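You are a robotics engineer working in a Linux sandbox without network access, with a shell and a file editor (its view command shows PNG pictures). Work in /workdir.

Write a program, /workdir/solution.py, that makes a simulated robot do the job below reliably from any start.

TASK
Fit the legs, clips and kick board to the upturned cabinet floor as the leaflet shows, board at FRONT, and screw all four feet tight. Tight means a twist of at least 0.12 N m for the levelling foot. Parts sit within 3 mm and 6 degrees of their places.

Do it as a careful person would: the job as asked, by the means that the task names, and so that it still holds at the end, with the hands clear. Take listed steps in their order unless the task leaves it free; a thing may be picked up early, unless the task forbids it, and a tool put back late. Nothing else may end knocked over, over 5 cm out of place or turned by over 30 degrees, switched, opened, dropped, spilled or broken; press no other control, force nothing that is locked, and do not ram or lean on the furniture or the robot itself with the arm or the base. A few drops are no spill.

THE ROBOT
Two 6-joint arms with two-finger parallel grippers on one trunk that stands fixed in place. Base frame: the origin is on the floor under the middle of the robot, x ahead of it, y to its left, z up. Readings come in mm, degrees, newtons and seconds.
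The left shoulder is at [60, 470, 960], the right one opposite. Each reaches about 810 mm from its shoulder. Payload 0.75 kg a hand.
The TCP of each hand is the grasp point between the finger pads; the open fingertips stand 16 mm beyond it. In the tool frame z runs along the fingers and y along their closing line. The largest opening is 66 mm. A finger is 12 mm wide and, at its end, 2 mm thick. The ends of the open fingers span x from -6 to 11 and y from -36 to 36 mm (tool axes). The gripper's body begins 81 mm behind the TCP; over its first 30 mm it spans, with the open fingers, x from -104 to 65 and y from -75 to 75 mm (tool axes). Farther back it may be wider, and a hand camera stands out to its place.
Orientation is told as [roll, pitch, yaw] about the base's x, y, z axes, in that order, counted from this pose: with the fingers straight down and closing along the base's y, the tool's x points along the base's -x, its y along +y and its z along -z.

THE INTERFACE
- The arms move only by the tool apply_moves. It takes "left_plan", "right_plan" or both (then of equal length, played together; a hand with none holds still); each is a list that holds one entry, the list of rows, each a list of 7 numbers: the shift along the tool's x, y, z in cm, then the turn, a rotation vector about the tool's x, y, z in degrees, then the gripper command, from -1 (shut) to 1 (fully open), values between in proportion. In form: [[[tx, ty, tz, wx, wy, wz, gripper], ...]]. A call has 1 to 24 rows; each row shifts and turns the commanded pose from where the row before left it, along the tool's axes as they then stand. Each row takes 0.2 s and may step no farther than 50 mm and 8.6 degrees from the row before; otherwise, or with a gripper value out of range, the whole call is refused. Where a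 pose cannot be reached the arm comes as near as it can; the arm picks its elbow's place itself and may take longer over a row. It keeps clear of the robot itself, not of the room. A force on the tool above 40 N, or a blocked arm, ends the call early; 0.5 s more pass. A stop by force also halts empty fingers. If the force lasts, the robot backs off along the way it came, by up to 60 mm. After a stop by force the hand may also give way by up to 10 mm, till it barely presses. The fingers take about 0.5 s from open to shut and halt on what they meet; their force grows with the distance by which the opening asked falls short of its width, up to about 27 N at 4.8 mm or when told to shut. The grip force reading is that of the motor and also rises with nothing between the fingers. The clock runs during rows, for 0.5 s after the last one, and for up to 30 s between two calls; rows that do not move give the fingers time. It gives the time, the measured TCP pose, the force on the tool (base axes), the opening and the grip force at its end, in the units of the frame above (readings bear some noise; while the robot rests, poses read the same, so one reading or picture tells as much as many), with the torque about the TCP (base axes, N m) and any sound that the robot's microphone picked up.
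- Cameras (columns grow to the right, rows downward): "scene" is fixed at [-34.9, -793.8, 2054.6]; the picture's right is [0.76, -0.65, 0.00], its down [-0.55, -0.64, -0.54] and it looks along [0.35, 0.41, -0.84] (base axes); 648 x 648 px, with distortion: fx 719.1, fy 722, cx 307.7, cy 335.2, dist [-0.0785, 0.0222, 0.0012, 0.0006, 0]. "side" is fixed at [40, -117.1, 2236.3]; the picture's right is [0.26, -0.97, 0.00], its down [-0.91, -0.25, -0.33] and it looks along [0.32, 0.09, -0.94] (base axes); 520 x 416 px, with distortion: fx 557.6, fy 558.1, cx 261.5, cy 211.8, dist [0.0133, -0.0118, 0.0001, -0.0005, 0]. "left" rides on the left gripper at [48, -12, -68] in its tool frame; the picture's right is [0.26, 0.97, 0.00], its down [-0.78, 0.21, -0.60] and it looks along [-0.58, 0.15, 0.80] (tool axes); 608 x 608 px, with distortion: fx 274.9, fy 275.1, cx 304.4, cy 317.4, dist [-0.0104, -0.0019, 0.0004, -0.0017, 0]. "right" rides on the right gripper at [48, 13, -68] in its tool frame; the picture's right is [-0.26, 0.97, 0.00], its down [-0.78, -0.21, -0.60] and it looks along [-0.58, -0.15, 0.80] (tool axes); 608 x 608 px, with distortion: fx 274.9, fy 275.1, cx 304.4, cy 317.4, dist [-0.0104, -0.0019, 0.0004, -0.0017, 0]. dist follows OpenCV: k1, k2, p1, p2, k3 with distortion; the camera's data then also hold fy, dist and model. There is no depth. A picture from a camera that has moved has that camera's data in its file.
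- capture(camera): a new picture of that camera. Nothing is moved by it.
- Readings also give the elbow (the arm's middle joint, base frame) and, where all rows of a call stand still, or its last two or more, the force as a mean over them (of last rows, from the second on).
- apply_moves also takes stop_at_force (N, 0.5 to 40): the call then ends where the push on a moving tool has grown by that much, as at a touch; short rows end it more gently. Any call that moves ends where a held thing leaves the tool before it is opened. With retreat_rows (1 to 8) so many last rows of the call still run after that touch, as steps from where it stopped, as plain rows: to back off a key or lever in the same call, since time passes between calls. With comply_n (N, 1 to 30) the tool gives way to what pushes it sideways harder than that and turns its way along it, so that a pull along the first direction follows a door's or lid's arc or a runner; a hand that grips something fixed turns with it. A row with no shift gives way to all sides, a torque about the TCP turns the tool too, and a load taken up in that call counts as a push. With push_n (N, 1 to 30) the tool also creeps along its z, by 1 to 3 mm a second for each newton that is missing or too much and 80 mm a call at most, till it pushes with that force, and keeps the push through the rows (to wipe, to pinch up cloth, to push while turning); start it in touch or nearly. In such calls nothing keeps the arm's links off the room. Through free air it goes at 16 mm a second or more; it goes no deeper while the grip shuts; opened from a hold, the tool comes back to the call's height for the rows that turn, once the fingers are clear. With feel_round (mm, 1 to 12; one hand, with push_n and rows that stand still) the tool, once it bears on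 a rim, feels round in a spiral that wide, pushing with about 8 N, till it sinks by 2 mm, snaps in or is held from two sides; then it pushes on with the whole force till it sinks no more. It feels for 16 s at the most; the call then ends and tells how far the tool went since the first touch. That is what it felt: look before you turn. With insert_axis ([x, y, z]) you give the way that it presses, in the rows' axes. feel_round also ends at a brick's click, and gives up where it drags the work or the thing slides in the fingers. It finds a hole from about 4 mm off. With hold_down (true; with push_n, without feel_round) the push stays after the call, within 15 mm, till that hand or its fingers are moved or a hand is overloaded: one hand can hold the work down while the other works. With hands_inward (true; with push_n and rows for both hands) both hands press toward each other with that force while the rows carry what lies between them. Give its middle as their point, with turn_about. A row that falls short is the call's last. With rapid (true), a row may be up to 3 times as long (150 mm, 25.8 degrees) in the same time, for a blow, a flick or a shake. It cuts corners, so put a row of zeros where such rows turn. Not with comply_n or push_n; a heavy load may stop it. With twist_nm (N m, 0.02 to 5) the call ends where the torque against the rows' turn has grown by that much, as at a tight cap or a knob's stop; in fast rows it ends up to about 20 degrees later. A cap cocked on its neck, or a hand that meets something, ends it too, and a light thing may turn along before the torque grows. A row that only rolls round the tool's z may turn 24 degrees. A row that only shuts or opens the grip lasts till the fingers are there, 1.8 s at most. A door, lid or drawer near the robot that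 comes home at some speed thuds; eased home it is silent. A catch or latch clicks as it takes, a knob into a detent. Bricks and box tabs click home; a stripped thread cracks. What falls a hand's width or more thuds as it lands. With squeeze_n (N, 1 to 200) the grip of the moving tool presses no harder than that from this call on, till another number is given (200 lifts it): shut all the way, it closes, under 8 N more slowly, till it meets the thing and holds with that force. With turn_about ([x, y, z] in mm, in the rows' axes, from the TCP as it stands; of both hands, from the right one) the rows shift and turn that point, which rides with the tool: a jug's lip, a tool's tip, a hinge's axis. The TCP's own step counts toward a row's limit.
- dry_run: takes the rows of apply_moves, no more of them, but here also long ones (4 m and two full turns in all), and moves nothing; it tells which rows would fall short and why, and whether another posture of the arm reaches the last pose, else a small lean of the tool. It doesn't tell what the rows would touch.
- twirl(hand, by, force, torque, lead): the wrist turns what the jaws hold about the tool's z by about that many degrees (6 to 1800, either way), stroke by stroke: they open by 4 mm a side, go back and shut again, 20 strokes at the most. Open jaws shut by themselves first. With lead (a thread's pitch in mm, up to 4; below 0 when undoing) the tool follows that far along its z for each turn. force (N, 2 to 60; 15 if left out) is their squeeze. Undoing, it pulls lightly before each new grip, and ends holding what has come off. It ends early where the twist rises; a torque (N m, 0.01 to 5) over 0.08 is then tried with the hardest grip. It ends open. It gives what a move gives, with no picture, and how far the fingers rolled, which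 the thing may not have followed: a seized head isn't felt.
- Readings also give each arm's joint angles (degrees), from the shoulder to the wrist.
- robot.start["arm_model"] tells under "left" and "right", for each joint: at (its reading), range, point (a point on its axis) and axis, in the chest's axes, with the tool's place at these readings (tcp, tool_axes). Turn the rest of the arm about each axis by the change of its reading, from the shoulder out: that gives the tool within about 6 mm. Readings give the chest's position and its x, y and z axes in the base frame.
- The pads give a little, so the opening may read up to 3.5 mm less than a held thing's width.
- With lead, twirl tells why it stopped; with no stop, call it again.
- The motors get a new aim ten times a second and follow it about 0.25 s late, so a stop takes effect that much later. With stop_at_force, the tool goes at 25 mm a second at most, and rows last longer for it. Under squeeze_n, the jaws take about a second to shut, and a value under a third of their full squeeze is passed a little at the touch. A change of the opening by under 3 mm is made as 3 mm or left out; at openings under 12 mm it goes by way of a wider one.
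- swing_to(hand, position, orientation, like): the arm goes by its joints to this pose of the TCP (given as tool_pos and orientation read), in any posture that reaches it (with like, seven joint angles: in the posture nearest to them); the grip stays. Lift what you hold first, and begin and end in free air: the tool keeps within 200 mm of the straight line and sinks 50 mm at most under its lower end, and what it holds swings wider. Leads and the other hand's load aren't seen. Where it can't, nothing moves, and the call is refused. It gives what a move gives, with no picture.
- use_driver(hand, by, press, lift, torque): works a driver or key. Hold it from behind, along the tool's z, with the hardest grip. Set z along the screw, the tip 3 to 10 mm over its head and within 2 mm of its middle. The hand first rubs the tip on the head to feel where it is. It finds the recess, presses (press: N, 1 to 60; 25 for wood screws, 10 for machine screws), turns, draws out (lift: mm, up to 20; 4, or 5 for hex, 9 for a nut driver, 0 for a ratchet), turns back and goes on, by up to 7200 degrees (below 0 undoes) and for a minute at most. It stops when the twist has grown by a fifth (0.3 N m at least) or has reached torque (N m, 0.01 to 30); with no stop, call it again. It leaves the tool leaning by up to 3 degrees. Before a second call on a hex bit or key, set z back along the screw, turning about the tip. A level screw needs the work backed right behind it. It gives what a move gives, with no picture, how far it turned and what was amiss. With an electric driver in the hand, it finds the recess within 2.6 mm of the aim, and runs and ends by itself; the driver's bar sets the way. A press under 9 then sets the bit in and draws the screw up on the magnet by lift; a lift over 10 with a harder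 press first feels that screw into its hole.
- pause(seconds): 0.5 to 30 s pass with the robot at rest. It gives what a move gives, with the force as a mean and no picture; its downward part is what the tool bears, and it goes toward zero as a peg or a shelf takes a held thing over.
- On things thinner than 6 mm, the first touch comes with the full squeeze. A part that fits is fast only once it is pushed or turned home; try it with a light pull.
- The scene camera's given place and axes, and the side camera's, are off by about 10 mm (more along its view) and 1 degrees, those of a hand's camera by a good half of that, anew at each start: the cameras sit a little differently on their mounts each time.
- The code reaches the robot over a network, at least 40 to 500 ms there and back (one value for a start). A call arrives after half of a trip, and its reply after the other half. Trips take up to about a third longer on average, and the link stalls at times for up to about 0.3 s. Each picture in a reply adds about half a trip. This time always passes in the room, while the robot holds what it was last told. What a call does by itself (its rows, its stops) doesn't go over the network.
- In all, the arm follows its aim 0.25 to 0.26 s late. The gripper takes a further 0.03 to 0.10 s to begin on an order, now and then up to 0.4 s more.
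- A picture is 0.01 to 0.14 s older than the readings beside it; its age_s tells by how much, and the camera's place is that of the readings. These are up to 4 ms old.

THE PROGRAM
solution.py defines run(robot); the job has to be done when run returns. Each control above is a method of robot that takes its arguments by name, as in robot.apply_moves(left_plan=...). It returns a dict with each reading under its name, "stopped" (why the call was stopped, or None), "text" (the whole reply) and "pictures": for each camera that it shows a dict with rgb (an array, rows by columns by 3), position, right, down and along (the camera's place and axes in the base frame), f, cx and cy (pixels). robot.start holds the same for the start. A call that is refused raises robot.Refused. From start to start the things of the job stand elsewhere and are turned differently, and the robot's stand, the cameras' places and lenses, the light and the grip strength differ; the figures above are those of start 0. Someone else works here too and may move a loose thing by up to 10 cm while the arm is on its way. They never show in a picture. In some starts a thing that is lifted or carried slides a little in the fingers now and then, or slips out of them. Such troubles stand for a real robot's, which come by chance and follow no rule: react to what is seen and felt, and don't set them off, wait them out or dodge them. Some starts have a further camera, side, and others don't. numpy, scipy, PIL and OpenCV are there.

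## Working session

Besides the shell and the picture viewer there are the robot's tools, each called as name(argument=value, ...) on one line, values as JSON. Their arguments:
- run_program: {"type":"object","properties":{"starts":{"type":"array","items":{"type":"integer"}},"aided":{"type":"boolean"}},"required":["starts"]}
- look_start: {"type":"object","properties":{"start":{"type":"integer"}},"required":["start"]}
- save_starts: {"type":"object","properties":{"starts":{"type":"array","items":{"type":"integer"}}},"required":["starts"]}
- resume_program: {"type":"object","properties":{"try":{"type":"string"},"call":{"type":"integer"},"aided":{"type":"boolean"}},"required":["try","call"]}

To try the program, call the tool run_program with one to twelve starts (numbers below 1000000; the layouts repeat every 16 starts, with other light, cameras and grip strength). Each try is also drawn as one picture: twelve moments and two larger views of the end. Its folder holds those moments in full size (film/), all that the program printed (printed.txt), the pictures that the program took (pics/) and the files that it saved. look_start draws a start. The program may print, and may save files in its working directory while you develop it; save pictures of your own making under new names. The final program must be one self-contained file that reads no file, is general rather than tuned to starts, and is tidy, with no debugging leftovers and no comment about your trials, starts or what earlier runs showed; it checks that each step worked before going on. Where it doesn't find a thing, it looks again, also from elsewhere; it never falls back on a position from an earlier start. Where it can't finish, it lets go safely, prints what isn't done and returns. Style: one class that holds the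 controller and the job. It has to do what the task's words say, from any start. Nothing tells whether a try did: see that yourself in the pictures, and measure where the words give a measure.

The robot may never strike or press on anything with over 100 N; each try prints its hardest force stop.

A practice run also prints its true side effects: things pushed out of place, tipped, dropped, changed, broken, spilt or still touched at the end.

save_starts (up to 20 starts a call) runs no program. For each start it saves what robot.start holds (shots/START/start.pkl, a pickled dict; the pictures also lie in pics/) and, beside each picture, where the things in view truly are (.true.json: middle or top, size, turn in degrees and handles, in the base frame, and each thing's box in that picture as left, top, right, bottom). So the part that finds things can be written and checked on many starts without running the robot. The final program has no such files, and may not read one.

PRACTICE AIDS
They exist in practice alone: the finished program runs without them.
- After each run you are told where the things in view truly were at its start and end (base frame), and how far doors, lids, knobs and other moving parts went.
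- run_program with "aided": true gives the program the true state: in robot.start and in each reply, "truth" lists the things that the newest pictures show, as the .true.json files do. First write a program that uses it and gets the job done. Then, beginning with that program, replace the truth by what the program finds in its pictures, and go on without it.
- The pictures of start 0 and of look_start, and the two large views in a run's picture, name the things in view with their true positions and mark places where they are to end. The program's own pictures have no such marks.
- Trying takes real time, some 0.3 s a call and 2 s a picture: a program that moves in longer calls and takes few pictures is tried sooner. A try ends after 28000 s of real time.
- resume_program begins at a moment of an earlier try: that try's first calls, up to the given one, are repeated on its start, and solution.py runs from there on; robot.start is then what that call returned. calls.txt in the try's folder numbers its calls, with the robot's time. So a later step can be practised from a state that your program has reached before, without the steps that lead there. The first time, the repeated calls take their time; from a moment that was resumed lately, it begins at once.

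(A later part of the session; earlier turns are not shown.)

```bash
cd /workdir && cat src/10_geometry* src/20_shapes*
```

```text
"""Fits legs, clips, kick board and levelling feet to an upturned cabinet floor.

The hand cameras match outlines of the parts to their pictures. One Kalman filter holds the
poses of all parts together with the errors of both arms, so every move is aimed by what was
last seen. Lengths are in mm and angles in degrees; a pose is a 4 x 4 matrix.
"""
import re
from contextlib import suppress
from types import SimpleNamespace as Record

import cv2
import numpy as np
from scipy.spatial.transform import Rotation


# ---------------------------------------------------------------- poses

def pose(position=(0, 0, 0), axes=None):
    T = np.eye(4)
    T[:3, 3] = position
    if axes is not None:
        T[:3, :3] = axes
    return T


def inv(T):
    return pose(-T[:3, :3].T @ T[:3, 3], T[:3, :3].T)


def apply(T, points):
    return np.asarray(points, float) @ T[:3, :3].T + T[:3, 3]


def twist(v):
    """The pose for a shift and a rotation vector."""
    return pose(v[:3], Rotation.from_rotvec(v[3:], degrees=True).as_matrix())


def untwist(T):
    return np.r_[T[:3, 3], Rotation.from_matrix(T[:3, :3]).as_rotvec(degrees=True)]


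def adjoint(T):
    """Carries a small twist from the frame with pose T over to the frame that T is given in."""
    R = T[:3, :3]
    return np.block([[R, np.radians(np.cross(T[:3, 3], R.T).T)], [0 * R, R]])


def unit(v):
    return v / (np.linalg.norm(v, axis=-1, keepdims=True) + 1e-12)


def rot_y(angle):
    c, s = np.cos(np.radians(angle)), np.sin(np.radians(angle))
    return np.array([[c, 0, s], [0, 1, 0], [-s, 0, c]])


def rot_z(angle):
    c, s = np.cos(np.radians(angle)), np.sin(np.radians(angle))
    return np.array([[c, -s, 0], [s, c, 0], [0, 0, 1]])


def upright(position, yaw=0.0):
    return pose(position, rot_z(yaw))


def raised(T, height):
    return pose((0, 0, height)) @ T


def yaw_of(T):
    return np.degrees(np.arctan2(T[1, 0] - T[0, 1], T[0, 0] + T[1, 1]))


def lean_of(T):
    return np.degrees(np.arccos(np.clip(T[2, 2], -1, 1)))


def stands(T):
    return T[2, 2] > 0.85


def on_end(T):
    return abs(T[2, 2]) > 0.85


def wrapped(angle, period=360.0):
    return (angle + period / 2) % period - period / 2


def between(A, B, share):
    step = untwist(inv(A) @ B)
    return A @ twist(step * share)


def facing(position, target):
    """A pose whose z points at the target."""
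    z = unit(target - position)
    x = unit(np.cross((0.01, 1, 0), z))
    return pose(position, np.c_[x, np.cross(z, x), z])


FINGERS_DOWN = np.diag([-1.0, 1.0, -1.0])


def hand_pose(position, heading, tilt):
    """Fingers that point down, tilted forward toward the heading, and close on a level line."""
    return pose(position, rot_z(heading) @ rot_y(-tilt) @ FINGERS_DOWN)


# ---------------------------------------------------------------- arm kinematics
# Joints: base, shoulder, elbow, forearm roll, wrist pitch, wrist roll.

UPPER_ARM, ELBOW_OFFSET, FOREARM, HAND = 305.85, 11.227, 300.0, 199.7
REACH = 602.0

# The range that is used of each joint, and over how many degrees the cost of nearing its ends falls off.
JOINT_LOW = np.array([-120, -60, 30, -125, 6, -168])
JOINT_HIGH = np.array([120, 68, 165, 125, 120, 168])
JOINT_EASE = np.array([5, 2.5, 10, 5, 5, 5])

# The joints are soft: degrees by which they sag and stick (in part for each metre of lever on
# which the hand's weight acts), and the N m that a degree of lead gives.
SAG = np.array([0, -2.9, -0.7, 0, -2.0, 0])
FRICTION = np.array([0.1, 0.35, 0.25, 0.14, 0.14, 0.14])
FRICTION_BY_LOAD = np.array([0, 1.85, 0, 0, 0, 0])
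STIFFNESS = np.array([2.7, 2.7, 2.7, 1.0, 1.0, 1.0])


def links(shoulder, q):
    """The tool's pose, and a point and the axis of each joint."""
    upper = rot_z(q[0]) @ rot_y(q[1])
    fore = upper @ rot_y(q[2])
    rolled = fore @ rot_z(q[3])
    tool = rolled @ rot_y(q[4]) @ rot_z(q[5])
    elbow = shoulder + UPPER_ARM * (upper @ rot_y(ELBOW_OFFSET))[:, 2]
    wrist = elbow + FOREARM * fore[:, 2]
    points = np.array([shoulder, shoulder, elbow, wrist, wrist, wrist])
    axes = np.array([(0, 0, 1), upper[:, 1], upper[:, 1], fore[:, 2], rolled[:, 1], tool[:, 2]])
    return pose(wrist + HAND * tool[:, 2], tool), points, axes


def forward(shoulder, q):
    return links(shoulder, q)[0]


def inverse(shoulder, T, limit=605.0):
    """Joint angles for tool poses; beyond the limit the wrist is drawn toward the shoulder."""
    x, y, z = (T[..., :3, 3] - HAND * T[..., :3, 2] - shoulder).T
    span = np.clip(np.sqrt(x * x + y * y + z * z), 50, limit)
    bend = np.arccos((span ** 2 - UPPER_ARM ** 2 - FOREARM ** 2) / (2 * UPPER_ARM * FOREARM))
    lean = (np.arctan2(np.hypot(x, y), z)
            - np.arctan2(FOREARM * np.sin(bend), UPPER_ARM + FOREARM * np.cos(bend)))
    base, offset = np.arctan2(y, x), np.radians(ELBOW_OFFSET)
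    M = Rotation.from_euler('zy', -np.transpose([base, lean + bend])).as_matrix() @ T[..., :3, :3]
    return np.degrees([base, lean - offset, bend + offset, np.arctan2(M[..., 1, 2], M[..., 0, 2]),
                       np.arccos(M[..., 2, 2].clip(-1, 1)), np.arctan2(M[..., 2, 1], -M[..., 2, 0])]).T


def levers(shoulder, q, behind=0.0):
    """Torque on each joint (N m) of 1 N that pulls down at a point behind the TCP."""
    T, points, axes = links(shoulder, q)
    at = T[:3, 3] - behind * T[:3, 2]
    return (np.cross(at - points, (0, 0, -1)) * axes).sum(1) / 1000


# ---------------------------------------------------------------- shapes of the parts

# Each material has a colour for its sides and one for its top, which catches more light.
COLOURS = dict(black=((35, 35, 37), (45, 45, 47)), rim=((35, 35, 37), (85, 85, 87)),
               panel=((90, 70, 42), (175, 140, 95)), table=((130, 155, 130), (130, 155, 130)),
               oak=((130, 88, 48), (130, 88, 48)), grey=((60, 62, 62), (125, 125, 130)),
               red=((90, 30, 25), (185, 70, 65)), steel=((70, 68, 62), (210, 210, 215)),
               blue=((50, 90, 170), (50, 90, 170)), other=((140, 140, 130), (140, 140, 130)),
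               hollow=((20, 20, 20), (20, 20, 20)), vague=((1, 1, 1), (1, 1, 1)))
MATERIALS = list(COLOURS)
VAGUE = MATERIALS.index('vague')
GLARE = dict(black=(0, 0, 0.42), rim=(0, 0, 0.42), red=(0, 0, 0.42), oak=(0.3, 0.2, 0.12))
FACES = np.log(np.reshape(list(COLOURS.values()), (-1, 3)))


def contrast(a, b):
    """Weights of red, green and blue that answer to a step from face a to face b."""
    step = FACES[b] - FACES[a]
    light, hue = step.mean(), step - step.mean()
    weights = np.zeros(3)
    if abs(light) > 0.55:
        weights += np.sign(light) / 5
    if np.linalg.norm(hue) > 0.12 and a // 2 != b // 2:
        weights += unit(hue) * (1.0 if weights.any() else 1.5)
    return weights


CONTRAST = np.array([[contrast(a, b) for b in range(len(FACES))] for a in range(len(FACES))])


def box(material, x0, x1, y0, y1, z0, z1):
    return Record(form='box', material=MATERIALS.index(material), lit=z1,
                  low=np.array([x0, y0, z0], float), high=np.array([x1, y1, z1], float))


def cylinder(material, x, y, radius, z0, z1, bore=0.0, shaded=False):
    return Record(form='cylinder', material=MATERIALS.index(material), lit=z1 + shaded,
                  centre=np.array([x, y], float), radius=radius, z0=z0, z1=z1, bore=bore)


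def decal(material, corners, z):
    return Record(form='decal', material=MATERIALS.index(material),
                  corners=np.array(corners, float), z=z, lit=z)


# The panel's x points away from FRONT and its y to the left; z counts from the table.
TABLE_Z = 750.0
PANEL_TOP, SOCKET_FLOOR, SOCKET_TOP, CLIP_SEAT = 18.0, 22.0, 38.0, 42.0
SOCKETS = {('front', 'left'): (-58.0, 105.0), ('front', 'right'): (-58.0, -105.0),
           ('rear', 'left'): (88.0, 105.0), ('rear', 'right'): (88.0, -105.0)}
FOOT_HEIGHT, BOARD_HEIGHT, REST_HEIGHT = 36.0, 92.0, 8.0
FOOT_START, FOOT_END, PITCH = 92.0, 82.5, 3.0
EYE, PIN = 36.0, 17.75

SHAPES = {
    'table': [box('table', -2000, 2000, -2000, 2000, -40, 0)],
    'panel': [box('panel', -130, 130, -145, 145, 0, PANEL_TOP),
              decal('blue', [(-100, 0), (-78.3, -19.7), (-78.3, 19.7)], PANEL_TOP + 0.1)]
    + [solid for x, y in SOCKETS.values() for solid in (
        cylinder('black', x, y, 30.8, PANEL_TOP, 21.6),
        box('rim', x - 18, x + 18, y - 18, y + 18, 21.6, SOCKET_TOP),
        decal('vague', np.add((x, y), [(-14, -14), (14, -14), (14, 14), (-14, 14)]), SOCKET_TOP + 0.1))],
    'leg': [box('black', -11.8, 11.8, -11.8, 11.8, 0.6, 16), cylinder('black', 0, 0, 21.9, 16, 20),
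            cylinder('black', 0, 0, 15.85, 20, 59.7), cylinder('black', 0, 0, 12.75, 59.7, 85.6)],
    'clip': [cylinder('red', 0, 0, 20.2, 0, 14, 16.8), cylinder('red', -EYE, 0, 7.6, 0, 14, 3.8),
             box('red', -29.5, -18, -6, 6, 0, 14)],
    'foot': [cylinder('grey', 0, 0, 18.7, 0, 28), cylinder('grey', 0, 0, 25.85, 28, 34.5, shaded=True),
             cylinder('grey', 0, 0, 24.1, 34.5, FOOT_HEIGHT), cylinder('hollow', 0, 0, 13.7, -0.05, 0)],
    'board': [box('oak', -7.75, 7.75, -145, 145, 0, BOARD_HEIGHT)]
    + [solid for y in (-105, 105) for solid in (
        box('steel', 7.75, 9.25, y - 11.3, y + 11.3, 45.6, 64.2),
        box('steel', 7.75, 21.45, y - 8, y + 8, 38.7, 46.4),
        cylinder('steel', PIN, y, 2.7, 28.3, 38.7))],
    'rest': [box('panel', -32, 32, -75, 75, 0, REST_HEIGHT)]
    + [box('panel', x - 4.15, x + 4.15, y - 13, y + 13, REST_HEIGHT, 25.4)
       for x in (-13.55, 13.55) for y in (-58, 58)],
    'leaflet': [box('other', 0, 100, -165, 270, 0, 300)],
}
LEAFLET = pose((147, 0, 0), rot_y(20))


def hit(solid, origin, rays):
    """How far along each ray it meets the solid."""
    with np.errstate(divide='ignore', invalid='ignore'):
        if solid.form == 'decal':
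            t = (solid.z - origin[2]) / rays[:, 2]
            p = origin[:2] + t[:, None] * rays[:, :2]
            inside = t > 0
            for a, b in zip(solid.corners, np.roll(solid.corners, -1, 0)):
                inside &= (b[0] - a[0]) * (p[:, 1] - a[1]) > (b[1] - a[1]) * (p[:, 0] - a[0])
            return np.where(inside, t, np.inf)
        if solid.form == 'box':
            a, b = (solid.low - origin) / rays, (solid.high - origin) / rays
            enter, leave = np.minimum(a, b).max(1), np.maximum(a, b).min(1)
        else:
            offset = origin[:2] - solid.centre
            square, middle = (rays[:, :2] ** 2).sum(1), -rays[:, :2] @ offset

            def crossings(radius):
                half = np.sqrt(middle ** 2 - square * (offset @ offset - radius ** 2))
                return (middle - half) / square, (middle + half) / square

            a, b = (solid.z0 - origin[2]) / rays[:, 2], (solid.z1 - origin[2]) / rays[:, 2]
            near, far = crossings(solid.radius)
            enter, leave = np.maximum(near, np.minimum(a, b)), np.minimum(far, np.maximum(a, b))
            if solid.bore:
                near, far = crossings(solid.bore)
                enter = np.where((near < enter) & (enter < far), far, enter)
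        return np.where((enter < leave) & (enter > 0), enter, np.inf)


def edges(solid, eye):
    """Points along the solid's edges and outline, about evenly as the eye sees them, with their directions."""
    lines, points, directions = [], [], []
    if solid.form == 'box':
        for k in range(3):
            for first in (solid.low, solid.high):
                for second in (solid.low, solid.high):
                    a = solid.low.copy()
                    a[(k + 1) % 3], a[(k + 2) % 3] = first[(k + 1) % 3], second[(k + 2) % 3]
                    lines.append((a, a + np.eye(3)[k] * (solid.high - solid.low)))
    elif solid.form == 'decal':
        corners = np.c_[solid.corners, np.full(len(solid.corners), solid.z)]
        lines = list(zip(corners, np.roll(corners, -1, 0)))
    else:
        to_eye = eye[:2] - solid.centre
        bearing = np.arctan2(to_eye[1], to_eye[0])
        for radius in filter(None, (solid.radius, solid.bore)):
            a = bearing + np.linspace(0, 2 * np.pi, int(10 + 2 * radius), endpoint=False)
            for z in (solid.z0, solid.z1):
                points.append(np.c_[solid.centre + radius * np.c_[np.cos(a), np.sin(a)], z + 0 * a])
                directions.append(np.c_[-np.sin(a), np.cos(a), 0 * a])
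        half = np.arccos(min(1.0, solid.radius / (np.linalg.norm(to_eye) + 1e-9)))
        for a in (bearing + half, bearing - half):
            x, y = solid.centre + solid.radius * np.array([np.cos(a), np.sin(a)])
            lines.append((np.array([x, y, solid.z0]), np.array([x, y, solid.z1])))
    for a, b in lines:
        length = np.linalg.norm(b - a)
        n, way = int(np.clip(length / 2, 1, 24 + length / 7)), (b - a) / length
        nearest = (eye - a) @ way
        aside = np.linalg.norm(a + nearest * way - eye) + 40
        angles = np.linspace(*np.arctan2((-nearest, length - nearest), aside), 2 * n + 1)[1::2]
        points.append(a + way * (nearest + aside * np.tan(angles))[:, None])
        directions.append(np.tile(way, (n, 1)))
    return np.vstack(points), np.vstack(directions)


def distance(solid, points):
    """Signed distance of points from a box or a cylinder."""
    if solid.form == 'box':
        out = np.maximum(solid.low - points, points - solid.high)
    else:
        out = np.c_[np.linalg.norm(points[:, :2] - solid.centre, axis=1) - solid.radius,
                    np.maximum(solid.z0 - points[:, 2], points[:, 2] - solid.z1)]
    return np.linalg.norm(np.maximum(out, 0), axis=1) + np.minimum(out.max(1), 0)


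HULLS = {kind: np.vstack([edges(s, np.array([999.0, 0, 0]))[0][::5] for s in shape])
         for kind, shape in SHAPES.items()}
BOUNDS = {kind: box('other', *np.c_[hull.min(0), hull.max(0)].ravel()) for kind, hull in HULLS.items()}


def gaps(kind, T, points, far=40.0):
    """How far points are from a thing at pose T; farther ones count as that far."""
    local, out = apply(inv(T), points), np.full(len(points), far)
    near = ((local > BOUNDS[kind].low - far) & (local < BOUNDS[kind].high + far)).all(1)
    if near.any():
        out[near] = np.min([distance(s, local[near]) for s in SHAPES[kind] if s.form != 'decal'], 0)
    return np.minimum(out, far)


# A finger seen from its tip: the corners there, and how its far inner edge and its near outer
# edge run back toward the palm (for the finger at +y, less half the opening).
TIP_FAR, TIP_NEAR = np.array([-0.5, 0, 16]), np.array([9.2, 2.1, 16])
EDGE_FAR, EDGE_NEAR = np.array([-0.359, 0.098, -1]), np.array([0.203, 0.426, -1])
FULL_OPENING = 66.0


def finger_edges(opening):
    """Points on the outline of both fingers, their directions and the way into the finger."""
    runs = ((TIP_FAR, EDGE_FAR, 45, 30, (3, 1, -2)), (TIP_NEAR, EDGE_NEAR, 28, 30, (-3, 0, -1)),
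            (TIP_FAR, np.array([1.0, 0, 0]), 8.2, 8, (0, 0.3, -3)))
    rows = [np.array([start + (0, opening / 2, 0) + t * way, unit(way), inward]) * (1, side, 1)
            for side in (1, -1) for start, way, length, n, inward in runs
            for t in np.linspace(1.5, length, n)]
    return np.transpose(rows, (1, 0, 2))


def window_edges(outward):
    """Points that far outside the three-cornered window in the pad of each open finger."""
    return np.array([(3 + t * slope + outward * np.sign(slope), side * (34.8 + EDGE_FAR[1] * t), -2.5 - t)
                     for side in (1, -1) for slope, depths in ((-0.352, (6, 9, 12, 16, 20)), (0.207, (6, 9, 12)))
                     for t in depths])


def block(xs, ys, zs):
    return np.array(np.meshgrid(xs, ys, zs), float).reshape(3, -1).T


# The rest of the hand: the fingers' rail, a housing on one side, the camera on the other, the wrist.
BODY = np.vstack([block((-31, 0, 33), np.linspace(-76, 76, 11), (-73, -98)),
                  block((-104, -80, -56), (-25, 0, 25), (-95, -135)),
                  block((42, 56, 70), (-26, -9, 9, 26), (-62, -78, -95)),
                  block((-36, 0, 36), (-36, -12, 12, 36), (-115, -140, -165, -190, -215, -240))])


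def hand_points(opening):
    """Points on the hand's surface, but for the very tips of the fingers, in the tool's frame."""
    z = np.array([10, 3, -6, -16, -26, -36, -46, -56, -68])
    far, near, thick = (np.interp(-z, (-16, 46, 56, 68), values) for values in (
        (-1, -27, -26, -23), (10, 31, 29, 23), (3, 31, 31, 31)))
    return np.vstack([BODY] + [np.c_[x, side * (opening / 2 + y), z] for side in (1, -1)
                               for x in (far, (far + near) / 2, near) for y in (0 * z, thick / 2, thick)])


def hold(height, pad, tilts, cost=0.0, least=0):
    """Ways to bring a point of the pads to a part's axis, and the least tilt of the hand at which its
    camera sees the end of the part that is to go in."""
    return [Record(pose=hand_pose((0, 0, height), 0, tilt) @ pose((-pad[0], 0, -pad[1])), cost=cost,
                   blind=tilt < least) for tilt in tilts]


def grips(turns, holds):
    """Tool poses on a part, by their turn about its axis and their hold."""
    return Record(poses=np.array([[upright((0, 0, 0), turn) @ way.pose for way in holds] for turn in turns]),
                  cost=np.array([way.cost for way in holds]), blind=np.array([way.blind for way in holds]))


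def resting(tilt, radius, height, middle):
    """The pose of a round part that lies tilted on a rim, with its middle over the origin."""
    axes = rot_y(tilt)
    return pose((-axes[0, 2] * middle, 0, -axes[2] @ (radius, 0, height)), axes)


ALL_ROUND = range(0, 360, 10)
LEG_HOLDS = hold(47, (3, 0), range(20, 66, 5), least=35) + hold(76, (4, 6), range(20, 66, 5), 4, 45)
FOOT_HOLDS = hold(31, (3.5, 5), range(0, 66, 5)) + hold(32, (4.5, 11), range(0, 66, 5), 1.5)

# Of each part: its weight (N), the least and greatest width that the grip reads, the opening with
# which the fingers go round it, the tilt of the hand that suits it, how high above its grip the hand
# looks at it, the turn after which it looks the same, the turns in which it may be set aside, the
# heights above its seat at which it may catch on the way in (each with a lead toward FRONT), the turn
# by which it is wiggled there, the push that seats it, how far above the seat it may be let go, how
# far it may seem to sit off (along x, y and z, in angle), and its grips.
PARTS = {
    'leg': Record(weight=0.4, widths=(18, 34), opening=50, tilt=40, hover=70, period=90, yaws=(0, 30, 60),
                  catches=[(16, 0)], wiggle=7, push=5, slack=9, limits=(3, 3, 3, 6),
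                  grips=grips(ALL_ROUND, LEG_HOLDS)),
    'clip': Record(weight=0.1, widths=(35, 43), opening=58, tilt=15, hover=40, period=360, yaws=range(-60, 61, 30),
                   catches=[(66, 0), (40, 0)], wiggle=0, push=3, slack=12, limits=(2.8, 2.8, 2.5, 4.5),
                   grips=grips(np.r_[-50:51:10, 130:231:10], hold(10, (4.5, 10), range(0, 46, 5)))),
    'board': Record(weight=2.0, widths=(12, 19), opening=44, tilt=10, hover=50, period=360, yaws=range(-105, 16, 15),
                    catches=[(38, 4), (10, 0)], wiggle=0.6, push=4, slack=6, limits=(3.4, 2.1, 2.5, 4),
                    grips=grips((90, 270), hold(78, (3, 0), range(-10, 41, 5), least=-10))),
    'foot': Record(weight=0.4, widths=(33, 54), opening=66, tilt=20, hover=40, period=10, yaws=(0,),
                   catches=[(16, 0)], wiggle=0, push=1, slack=10, limits=(4, 4, 6, 9),
                   grips=grips(ALL_ROUND, FOOT_HOLDS)),
}

# The poses in which a part that fell may lie (on its side first), and its grips then.
FALLEN = {
    'leg': Record(poses=[resting(98.5, 21.9, 20, 43)], grips=grips(ALL_ROUND, LEG_HOLDS + hold(
        45, (4, 8), np.outer((1, -1), (45, 50, 55, 60, 80, 100, 120)).ravel(), least=35))),
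    'foot': Record(poses=[resting(75.7, 25.85, 28, 18), resting(180, 0, FOOT_HEIGHT, 18)], grips=grips(
        ALL_ROUND, FOOT_HOLDS + hold(31, (3.5, 5), (-55, -50, -45, -40, -35, 75, -75))
        + hold(9, (4.5, 9), np.outer((1, -1), (110, 120, 125, 130, 135, 180)).ravel()))),
}


def seat(kind, socket):
    """A part's pose on the panel when it has been put in its place."""
    if kind == 'board':
        return pose((SOCKETS['front', 'left'][0] - EYE - PIN, 0, PANEL_TOP))
    return pose((*SOCKETS[socket], dict(leg=SOCKET_FLOOR, clip=CLIP_SEAT, foot=FOOT_START)[kind]))


CORNERS = [('rear', 'left'), ('rear', 'right'), ('front', 'left'), ('front', 'right')]
ORDER = ([('leg', corner) for corner in CORNERS] + [('clip', corner) for corner in CORNERS[:1:-1]]
         + [('board', ('front',))] + [('foot', corner) for corner in CORNERS])
```

```bash
cd /workdir && cat src/30_pictures* src/32_seeds* src/35_routes*
```

```text
# ---------------------------------------------------------------- pictures

def read_picture(picture):
    u, _, vt = np.linalg.svd(np.array([picture['right'], picture['down'], picture['along']]).T)
    rgb = np.asarray(picture['rgb'], np.float32)
    return Record(image=cv2.GaussianBlur(rgb, (0, 0), 0.7), slopes={},
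                  focal=np.array([picture['f'], picture.get('fy', picture['f'])]),
                  centre=np.array([picture['cx'], picture['cy']]),
                  dist=np.array(picture.get('dist', np.zeros(5)), float),
                  told=pose(picture['position'], u @ vt), hidden=np.zeros(rgb.shape[:2], np.uint8))


def project(view, points):
    """Pixels of points that are given in the camera's frame."""
    depth = np.maximum(points[..., 2], 1e-3)
    x, y = np.clip(points[..., 0] / depth, -3, 3), np.clip(points[..., 1] / depth, -3, 3)
    k1, k2, p1, p2, k3 = view.dist
    r = np.minimum(x * x + y * y, 3)
    gain = 1 + r * (k1 + r * (k2 + r * k3))
    return np.stack([x * gain + 2 * p1 * x * y + p2 * (r + 2 * x * x),
                     y * gain + 2 * p2 * x * y + p1 * (r + 2 * y * y)], -1) * view.focal + view.centre


def rays_of(view, pixels):
    rays = np.concatenate([(pixels - view.centre) / view.focal, np.ones_like(pixels[..., :1])], -1)
    for _ in range(3):
        rays[..., :2] += (pixels - project(view, rays)) / view.focal
    return rays


def sample(image, pixels):
    flat = pixels.reshape(-1, 2).astype(np.float32)
    grid = np.resize(flat, (len(flat) // 1024 + 1, 1024, 2))
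    out = cv2.remap(image, grid, None, cv2.INTER_LINEAR, borderMode=cv2.BORDER_REPLICATE)
    return out.reshape(-1, *image.shape[2:])[:len(flat)].reshape(pixels.shape[:-1] + image.shape[2:])


def in_sight(view, pixels, margin=3):
    rows, columns = view.hidden.shape
    u, v = np.round(pixels[..., 0]).astype(int), np.round(pixels[..., 1]).astype(int)
    return ((u >= margin) & (u < columns - margin) & (v >= margin) & (v < rows - margin)
            & (view.hidden[np.clip(v, 0, rows - 1), np.clip(u, 0, columns - 1)] == 0))


def hide_fingers(view, mount, opening):
    for side in (1, -1):
        far, near, far_back, near_back = project(view, apply(inv(mount), (np.array(
            [TIP_FAR, TIP_NEAR, TIP_FAR + 30 * EDGE_FAR, TIP_NEAR + 30 * EDGE_NEAR + (1.5, 1, 0)])
            + (0, opening / 2, 0)) * (1, side, 1)))
        wedge = [far, near, near + 2000 * unit(near_back - near), far + 2000 * unit(far_back - far)]
        cv2.fillPoly(view.hidden, [np.round(wedge).astype(np.int32)], 1)
    view.hidden = cv2.dilate(view.hidden, np.ones((9, 9), np.uint8))


def cast(scene, rays):
    """Depth, face and index of what each ray meets; a scene lists (kind, pose in the camera).

    A glossy face that is seen at a flat angle may mirror the light, so its colour is vague.
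    """
    depth = np.full(len(rays), np.inf)
    face, index = np.full(len(rays), 2 * MATERIALS.index('other')), np.full(len(rays), -1)
    for i, (kind, T) in enumerate(scene):
        origin, turned = inv(T)[:3, 3], rays @ T[:3, :3]
        for solid in SHAPES[kind]:
            t = hit(solid, origin, turned)
            nearer = t < depth
            points = origin + t[nearer, None] * turned[nearer]
            on_top = points[:, 2] > solid.lit - 1e-4
            normal = (np.minimum(points - solid.low, solid.high - points) < 1e-4 if solid.form == 'box'
                      else on_top[:, None] & (False, False, True))
            glare = (normal & (np.abs(unit(turned[nearer])) < GLARE.get(MATERIALS[solid.material], 0))).any(1)
            depth[nearer], index[nearer] = t[nearer], i
            face[nearer] = np.where(glare, 2 * VAGUE, 2 * solid.material + on_top)
    return depth, face, index


def normals_of(view, T, points, directions):
    pixels = project(view, apply(T, points))
    along = unit(project(view, apply(T, points + 0.1 * directions)) - pixels)
    return pixels, np.c_[-along[:, 1], along[:, 0]]


def contour(view, scene, i):
    """The visible edges of the scene's i-th thing at which the colour changes."""
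    kind, T = scene[i]
    parts = [edges(solid, inv(T)[:3, 3]) for solid in SHAPES[kind]]
    points, directions = (np.vstack(column) for column in zip(*parts))
    own = np.concatenate([np.full(len(p), s.material) for (p, _), s in zip(parts, SHAPES[kind])])
    pixels, normals = normals_of(view, T, points, directions)
    depth = apply(T, points)[:, 2]
    keep = (depth > 15) & in_sight(view, pixels)
    points, pixels, normals, depth, own = (a[keep] for a in (points, pixels, normals, depth, own))
    beside = np.vstack([pixels + step * normals for step in (-0.05, 0.05, -2, 2)])
    reach, face, index = (a.reshape(4, -1) for a in cast(scene, rays_of(view, beside)))
    mine = (index[:2] == i) & (face[:2] // 2 == own) & (np.abs(reach[:2] - depth) < 3)
    weights = CONTRAST[face[2], face[3]]
    keep = (mine.any(0) & (reach[:2].min(0) > depth - 3) & (face // 2 != VAGUE).all(0)
            & ((weights * CONTRAST[face[0], face[1]]).sum(1) > 0.05)
            & ((face[:2] // 2 == face[2:] // 2) & (index[:2] == index[2:])).all(0))
    inner = (index[2] == index[3]) & (face[2] // 2 == face[3] // 2)
    return Record(points=points[keep], normals=normals[keep], weights=weights[keep], inner=inner[keep])


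def seek(view, pixels, normals, weights, reach):
    """Offset of the best fitting edge along each normal, and its strength (0 where none is).

    Hue changes more softly than lightness does. Where the hue is right, a shadow may have
    turned the step in lightness round.
    """
    steps = np.arange(-reach - 3.5, reach + 3.51, 0.5)
    line = pixels[:, None] + steps[:, None] * normals[:, None]
    along = (normals[:, ::-1] * (1, -1))[:, None]
    colour = sum(sample(view.image, line + k * along) for k in (-1.2, 0, 1.2)) / 3
    level, gain = np.log(colour + 10), weights.mean(1, keepdims=True)
    light = (level[:, 9:-3] - level[:, 3:-9]).sum(2)
    hue = np.einsum('nsk,nk->ns', level[:, 12:] - level[:, :-12], weights - gain)
    expected = np.maximum(gain * light + hue, np.minimum(np.abs(light) / 5, 3 * hue)).clip(0)
    sharpness = 3 + np.linalg.norm(colour[:, 7:-5] - colour[:, 5:-7], axis=2)
    score, steps = np.sqrt(expected) * sharpness * in_sight(view, line[:, 6:-6], 1), steps[6:-6]
    n, k = np.arange(len(pixels)), 1 + np.argmax((score * np.exp(-0.5 * (steps / reach) ** 2))[:, 1:-1], 1)
    before, peak, after = (score[n, k + j] for j in (-1, 0, 1))
    shift = np.clip(0.5 * (before - after) / np.minimum(before - 2 * peak + after, -1e-6), -1, 1)
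    return steps[k] + 0.5 * shift, np.where(peak > 0.9 * np.maximum(before, after), expected[n, k], 0)


def edge_support(view, points, normals, weights, blur):
    """For each of many placings of a contour's points: how well the picture's edges match it, in
    lightness and hue together or in hue alone."""
    if blur not in view.slopes:
        smooth = np.log(cv2.GaussianBlur(view.image, (0, 0), blur) + 10)
        view.slopes[blur] = [cv2.Sobel(smooth, cv2.CV_32F, *d) * (blur / 8) for d in ((1, 0), (0, 1))]
    pixels, hues = project(view, points), weights - weights.mean(1, keepdims=True)
    either = np.array([weights, np.where(np.abs(hues).sum(1, keepdims=True) > 0.01, hues, weights)])
    gx, gy = ((sample(g, pixels) * either[:, None]).sum(-1) for g in view.slopes[blur])
    across = gx * normals[:, 0] + gy * normals[:, 1]
    match = across * np.abs(across) / (gx * gx + gy * gy + 0.035 ** 2)
    return (match.max(0) * in_sight(view, pixels)).mean(-1)


def thinned(outline, count):
    pick = np.linspace(0, len(outline.points) - 1, min(count, len(outline.points))).astype(int)
    return outline.points[pick], outline.normals[pick], outline.weights[pick]


def align(view, T, outline, spread, blurs=(4, 4, 3, 3, 2, 2, 1.5, 1.5)):
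    """Random search for the twist after pose T, of about that covariance, that fits the picture."""
    points, normals, weights = thinned(outline, 160)
    rng = np.random.default_rng(0)
    mean = best = np.zeros(6)
    for blur in blurs:
        tries = np.vstack([best, rng.multivariate_normal(mean, spread, 400, check_valid='ignore')])
        turns = Rotation.from_rotvec(tries[:, 3:], degrees=True).as_matrix()
        moved = apply(T, points @ turns.transpose(0, 2, 1) + tries[:, None, :3])
        support = edge_support(view, moved, normals, weights, blur)
        elite = tries[np.argsort(-support)[:20]]
        best, mean, spread = elite[0], elite.mean(0), 0.2 * spread + 0.8 * np.cov(elite.T)
    return best, support.max()


def edge_rows(view, T, outline, reach):
    """Misses (pixels) of a contour at pose T, their weights, and their change with each point.

    An edge between two faces of one material, or one in white glare, counts only where it shows.
    """
    points = apply(T, outline.points)
    pixels = project(view, points)
    offset, strength = seek(view, pixels, outline.normals, outline.weights, reach)
    slope = np.stack([((project(view, points + 0.01 * e) - pixels) * outline.normals).sum(1) / 0.01
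                      for e in np.eye(3)], 1)
    weight = np.minimum(strength / 0.15, 1) / (1 + (offset / (0.3 * reach)) ** 2)
    fits = (strength > 0.05) & (np.abs(offset) < np.clip(0.45 * view.focal[0] / points[:, 2], 1.3, 2))
    white = sample(view.image, pixels[:, None] + [[-2], [2]] * outline.normals[:, None]).min(2).max(1) > 200
    keep = np.where(outline.inner, strength > 0.15, fits | ~white)
    keep |= keep.sum() < 10
    return Record(miss=-offset[keep], weight=weight[keep], points=points[keep], slope=slope[keep], fits=fits[keep])


def twist_rows(rows, frame):
    """Change of the misses with a twist of a frame (its pose in the camera) that carries them."""
    slope = rows.slope @ frame[:3, :3]
    return np.c_[slope, np.radians(np.cross(apply(inv(frame), rows.points), slope))]


def is_plain(view, points):
    """Whether the picture has about one lightness at these points, given in the camera's frame."""
    pixels = project(view, points)
    level = np.log(sample(view.image, pixels).mean(1) + 10)[in_sight(view, pixels)]
    return len(level) < 8 or np.percentile(np.abs(level - np.median(level)), 60) < 0.2


def calibrate_mount(views, told_mount):
    """The hand camera's true pose on the tool, and how well it fits the open fingers in the views.

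    Within their outline the views are dark and of one hue, and darker still in their windows.
    """
    points, directions, inward = finger_edges(FULL_OPENING)
    pixels, normals = normals_of(views[0], inv(told_mount), points, directions)
    into = project(views[0], apply(inv(told_mount), points + 0.1 * inward)) - pixels
    normals *= -np.sign((into * normals).sum(1))[:, None]
    outline = Record(points=points, normals=normals, weights=np.full(points.shape, 1 / 3),
                     inner=np.zeros(len(points), bool))
    levels = np.log([view.image + 10 for view in views])
    light, varying = levels.mean((0, 3)), np.linalg.norm((levels - levels.mean(3, keepdims=True)).std(0), axis=2)
    background = np.log(varying.clip(0.04, 0.1)) + 2 * light.clip(4.4, 4.9)

    def score(shifts):
        pixels, rim, window = (project(views[0], apply(inv(told_mount), chosen) - shifts[:, None])
                               for chosen in (points[::3], window_edges(1.2), window_edges(-1.2)))
        return (sum(np.sign(k) * sample(background, pixels + k * normals[::3]).mean(1) for k in (-5, -2, 2, 5))
                + 3 * (sample(light, rim) - sample(light, window)).clip(-0.3, 0.3).mean(1))

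    shifts = np.mgrid[-15:15.1:0.8, -15:15.1:0.8, -28:28.1:1.6].reshape(3, -1).T
    error = np.r_[shifts[np.argmax(np.hstack([score(part) for part in np.array_split(shifts, 30)]))], 0, 0, 0]
    prior = 1 / np.array([5, 5, 10, 0.3, 0.3, 0.3]) ** 2
    for reach in (5, 4, 3, 3, 2, 2):
        found = [edge_rows(view, inv(told_mount @ twist(error)), outline, reach) for view in views]
        J = -np.vstack([twist_rows(rows, np.eye(4)) for rows in found])
        weight = np.concatenate([rows.weight for rows in found]) / len(views)
        miss = np.concatenate([rows.miss for rows in found])
        error -= np.linalg.solve(J.T @ (J * weight[:, None]) + np.diag(prior),
                                 J.T @ (weight * miss) + prior * error)
    return told_mount @ twist(error), np.concatenate([rows.fits for rows in found]).mean()


# ---------------------------------------------------------------- where to try a part in a picture

# How a material's lightness, greenness and redness differ from the table's, and by how much they vary.
TONES = dict(table=((0, 0, 0), (0.5, 0.045, 0.2)), black=((-1.0, -0.1, 0), (0.7, 0.14, 0.35)),
             grey=((-0.25, -0.12, -0.07), (0.55, 0.07, 0.22)), panel=((0, -0.05, 0.48), (0.6, 0.12, 0.27)),
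             oak=((-0.25, -0.1, 0.6), (0.8, 0.16, 0.42)), red=((-0.3, -0.38, 0.8), (0.9, 0.24, 0.55)),
             blue=((-0.3, -0.2, -0.8), (0.9, 0.25, 0.5)))
UNSEEN, CELL = np.float32(0.3), 3.0
GRID = np.moveaxis(np.mgrid[200:900:CELL, -700:700:CELL], 0, -1)


def ring(radius, heights, count=12, centre=(0, 0)):
    a = np.linspace(0, 2 * np.pi, count, endpoint=False)
    return np.vstack([np.c_[centre + radius * np.c_[np.cos(a), np.sin(a)], z + 0 * a] for z in heights])


# Of each kind: the turns to try, and groups of its points that should look like a material
# (weight above zero) or should not.
PROBES = {
    'panel': (range(0, 360, 4), [
        ('panel', 0.4, block((-118, -15, 40, 120), (-135, -55, 55, 135), [18])),
        ('black', 0.4, np.vstack([ring(20, [22], 6, socket) for socket in SOCKETS.values()])),
        ('blue', 0.2, ring(3, [18], 3, (-86, 0))),
        ('panel', -0.3, np.vstack([block([-160], (-100, 0, 100), [18]), block((-90, 0, 90), (-165, 165), [18])]))]),
    'board': (range(0, 180, 2), [
        ('oak', 0.5, block((-4, 4), np.linspace(-100, 100, 5), (40, 70, 100))),
        ('oak', 0.4, block((-4, 4), (-141, -132, 132, 141), (40, 100))),
        ('panel', 0.25, block((-26, 26), (-70, -55, 55, 70), [8])),
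        ('oak', -0.3, block((-14, 14), np.linspace(-138, 138, 7), [100])),
        ('oak', -0.4, block([0], (-160, -151, 151, 160), (40, 100))),
        ('panel', -0.25, block((-26, 26), (-95, -82, 82, 95), [8]))]),
    'leg': ([0], [('black', 1.0, np.vstack([ring(18, [18]), ring(12, (35, 55)), ring(9, [78], 8)])),
                  ('black', -0.5, np.vstack([ring(28, [18]), ring(22, [55]), ring(19, [86])]))]),
    'foot': ([0], [('grey', 1.0, np.vstack([ring(21, [33]), ring(10, [33], 6), ring(14, [14], 6)])),
                   ('grey', -0.5, ring(33, [33], 16))]),
    'clip': ([0], [('red', 1.0, ring(18.5, (5, 12), 16)),
                   ('red', -0.5, np.vstack([ring(28, [7]), ring(5, [7], 6)]))]),
}


# The turns about its own axis among which a part's edges decide.
SPINS = dict(board=(0, 180), leg=range(0, 90, 5), clip=range(0, 360, 8))


def on_grid(view, camera, image, z, unseen):
    """The image as it lies on a level plane."""
    points = apply(inv(camera), np.dstack([GRID, z + 0 * GRID[..., 0]]))
    pixels = project(view, points)
    return np.where((points[..., 2] > 20) & in_sight(view, pixels), sample(image, pixels), unseen)


def likenesses(view, camera):
    """For each material, how much each pixel looks like it; the table is the greenest wide patch."""
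    red, green, blue = np.moveaxis(np.log(view.image + 10), -1, 0)
    tone = np.dstack([(red + green + blue) / 3, green - (red + blue) / 2, red - blue])
    patch = np.stack([on_grid(view, camera, tone[..., k].copy(), TABLE_Z, np.nan)[40:160:3, 110:360:3].ravel()
                      for k in range(3)], 1)
    patch = patch[(np.abs(patch[:, 2]) < 0.3) & (patch[:, 1] > 0.02)]
    table = np.median(patch[patch[:, 1] >= np.median(patch[:, 1])], 0) if len(patch) else (4.87, 0.11, 0)
    return {material: (1 / (1 + (((tone - table - middle) / spread) ** 2).sum(2) ** 3)).astype(np.float32)
            for material, (middle, spread) in TONES.items()}


def covered(view, scene):
    """The pixels at which the scene's things stand."""
    rows, columns = view.hidden.shape
    pixels = np.moveaxis(np.mgrid[2:rows:4, 2:columns:4][::-1], 0, -1).astype(float)
    index = cast(scene, rays_of(view, pixels.reshape(-1, 2)))[2].reshape(pixels.shape[:2])
    return cv2.resize((index >= 0).astype(np.uint8), (columns, rows), interpolation=cv2.INTER_NEAREST) > 0


def seeds(view, camera, likeness, kind, floor, stance):
    """The poses at which the colours look most like such a thing in this stance; floor holds the
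    grid's heights."""
    yaws, groups = PROBES[kind]
    if not stands(stance):
        yaws = [0] if on_end(stance) else range(0, 360, 15)
        groups = [(material, weight, 3 * np.round(apply(stance, points) / 3)) for material, weight, points in groups]
    layers = {(material, z): on_grid(view, camera, likeness[material], floor + z, UNSEEN)
              for material, _, points in groups for z in np.unique(points[:, 2])}
    best, turn = np.zeros(floor.shape, np.float32), np.zeros(floor.shape)
    for yaw in yaws:
        score = sum(np.float32(weight / len(points)) * sum(
            np.roll(layers[material, z], (-round(x / CELL), -round(y / CELL)), (0, 1))
            for x, y, z in points @ rot_z(yaw).T) for material, weight, points in groups)
        best, turn = np.maximum(best, score), np.where(score > best, yaw, turn)
    peaks = np.argwhere((best == cv2.dilate(best, np.ones((15, 15)))) & (best > 0.42))
    return [upright((*GRID[i, j], floor[i, j]), turn[i, j]) @ stance
            for i, j in sorted(peaks, key=lambda peak: -best[tuple(peak)])]


# ---------------------------------------------------------------- routes

DETOUR = 5.0


def crowding(room):
    return ((9 / room.clip(0.5)) ** 2 - (9 / 40) ** 2).sum(0)


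def cheapest_route(costs):
    """From the cost of each hold at each place (start, goal, others): the least cost of up to
    four carries, the hold of the first one, and the places at which the thing is set down."""
    to_go, routes, options = costs[1], [[]] * costs.shape[1], []
    for _ in range(4):
        hold = np.argmin(costs[0] + to_go)
        options.append((costs[0, hold] + to_go[hold], hold, routes[hold]))
        onward = np.argmin(costs + to_go, 1)
        total = costs + (costs + to_go).min(1)[:, None] + DETOUR
        total[:2] = np.inf
        to_go, routes = total.min(0), [[k] + routes[onward[k]] for k in np.argmin(total, 0)]
    return min(options, key=lambda option: option[0])
```

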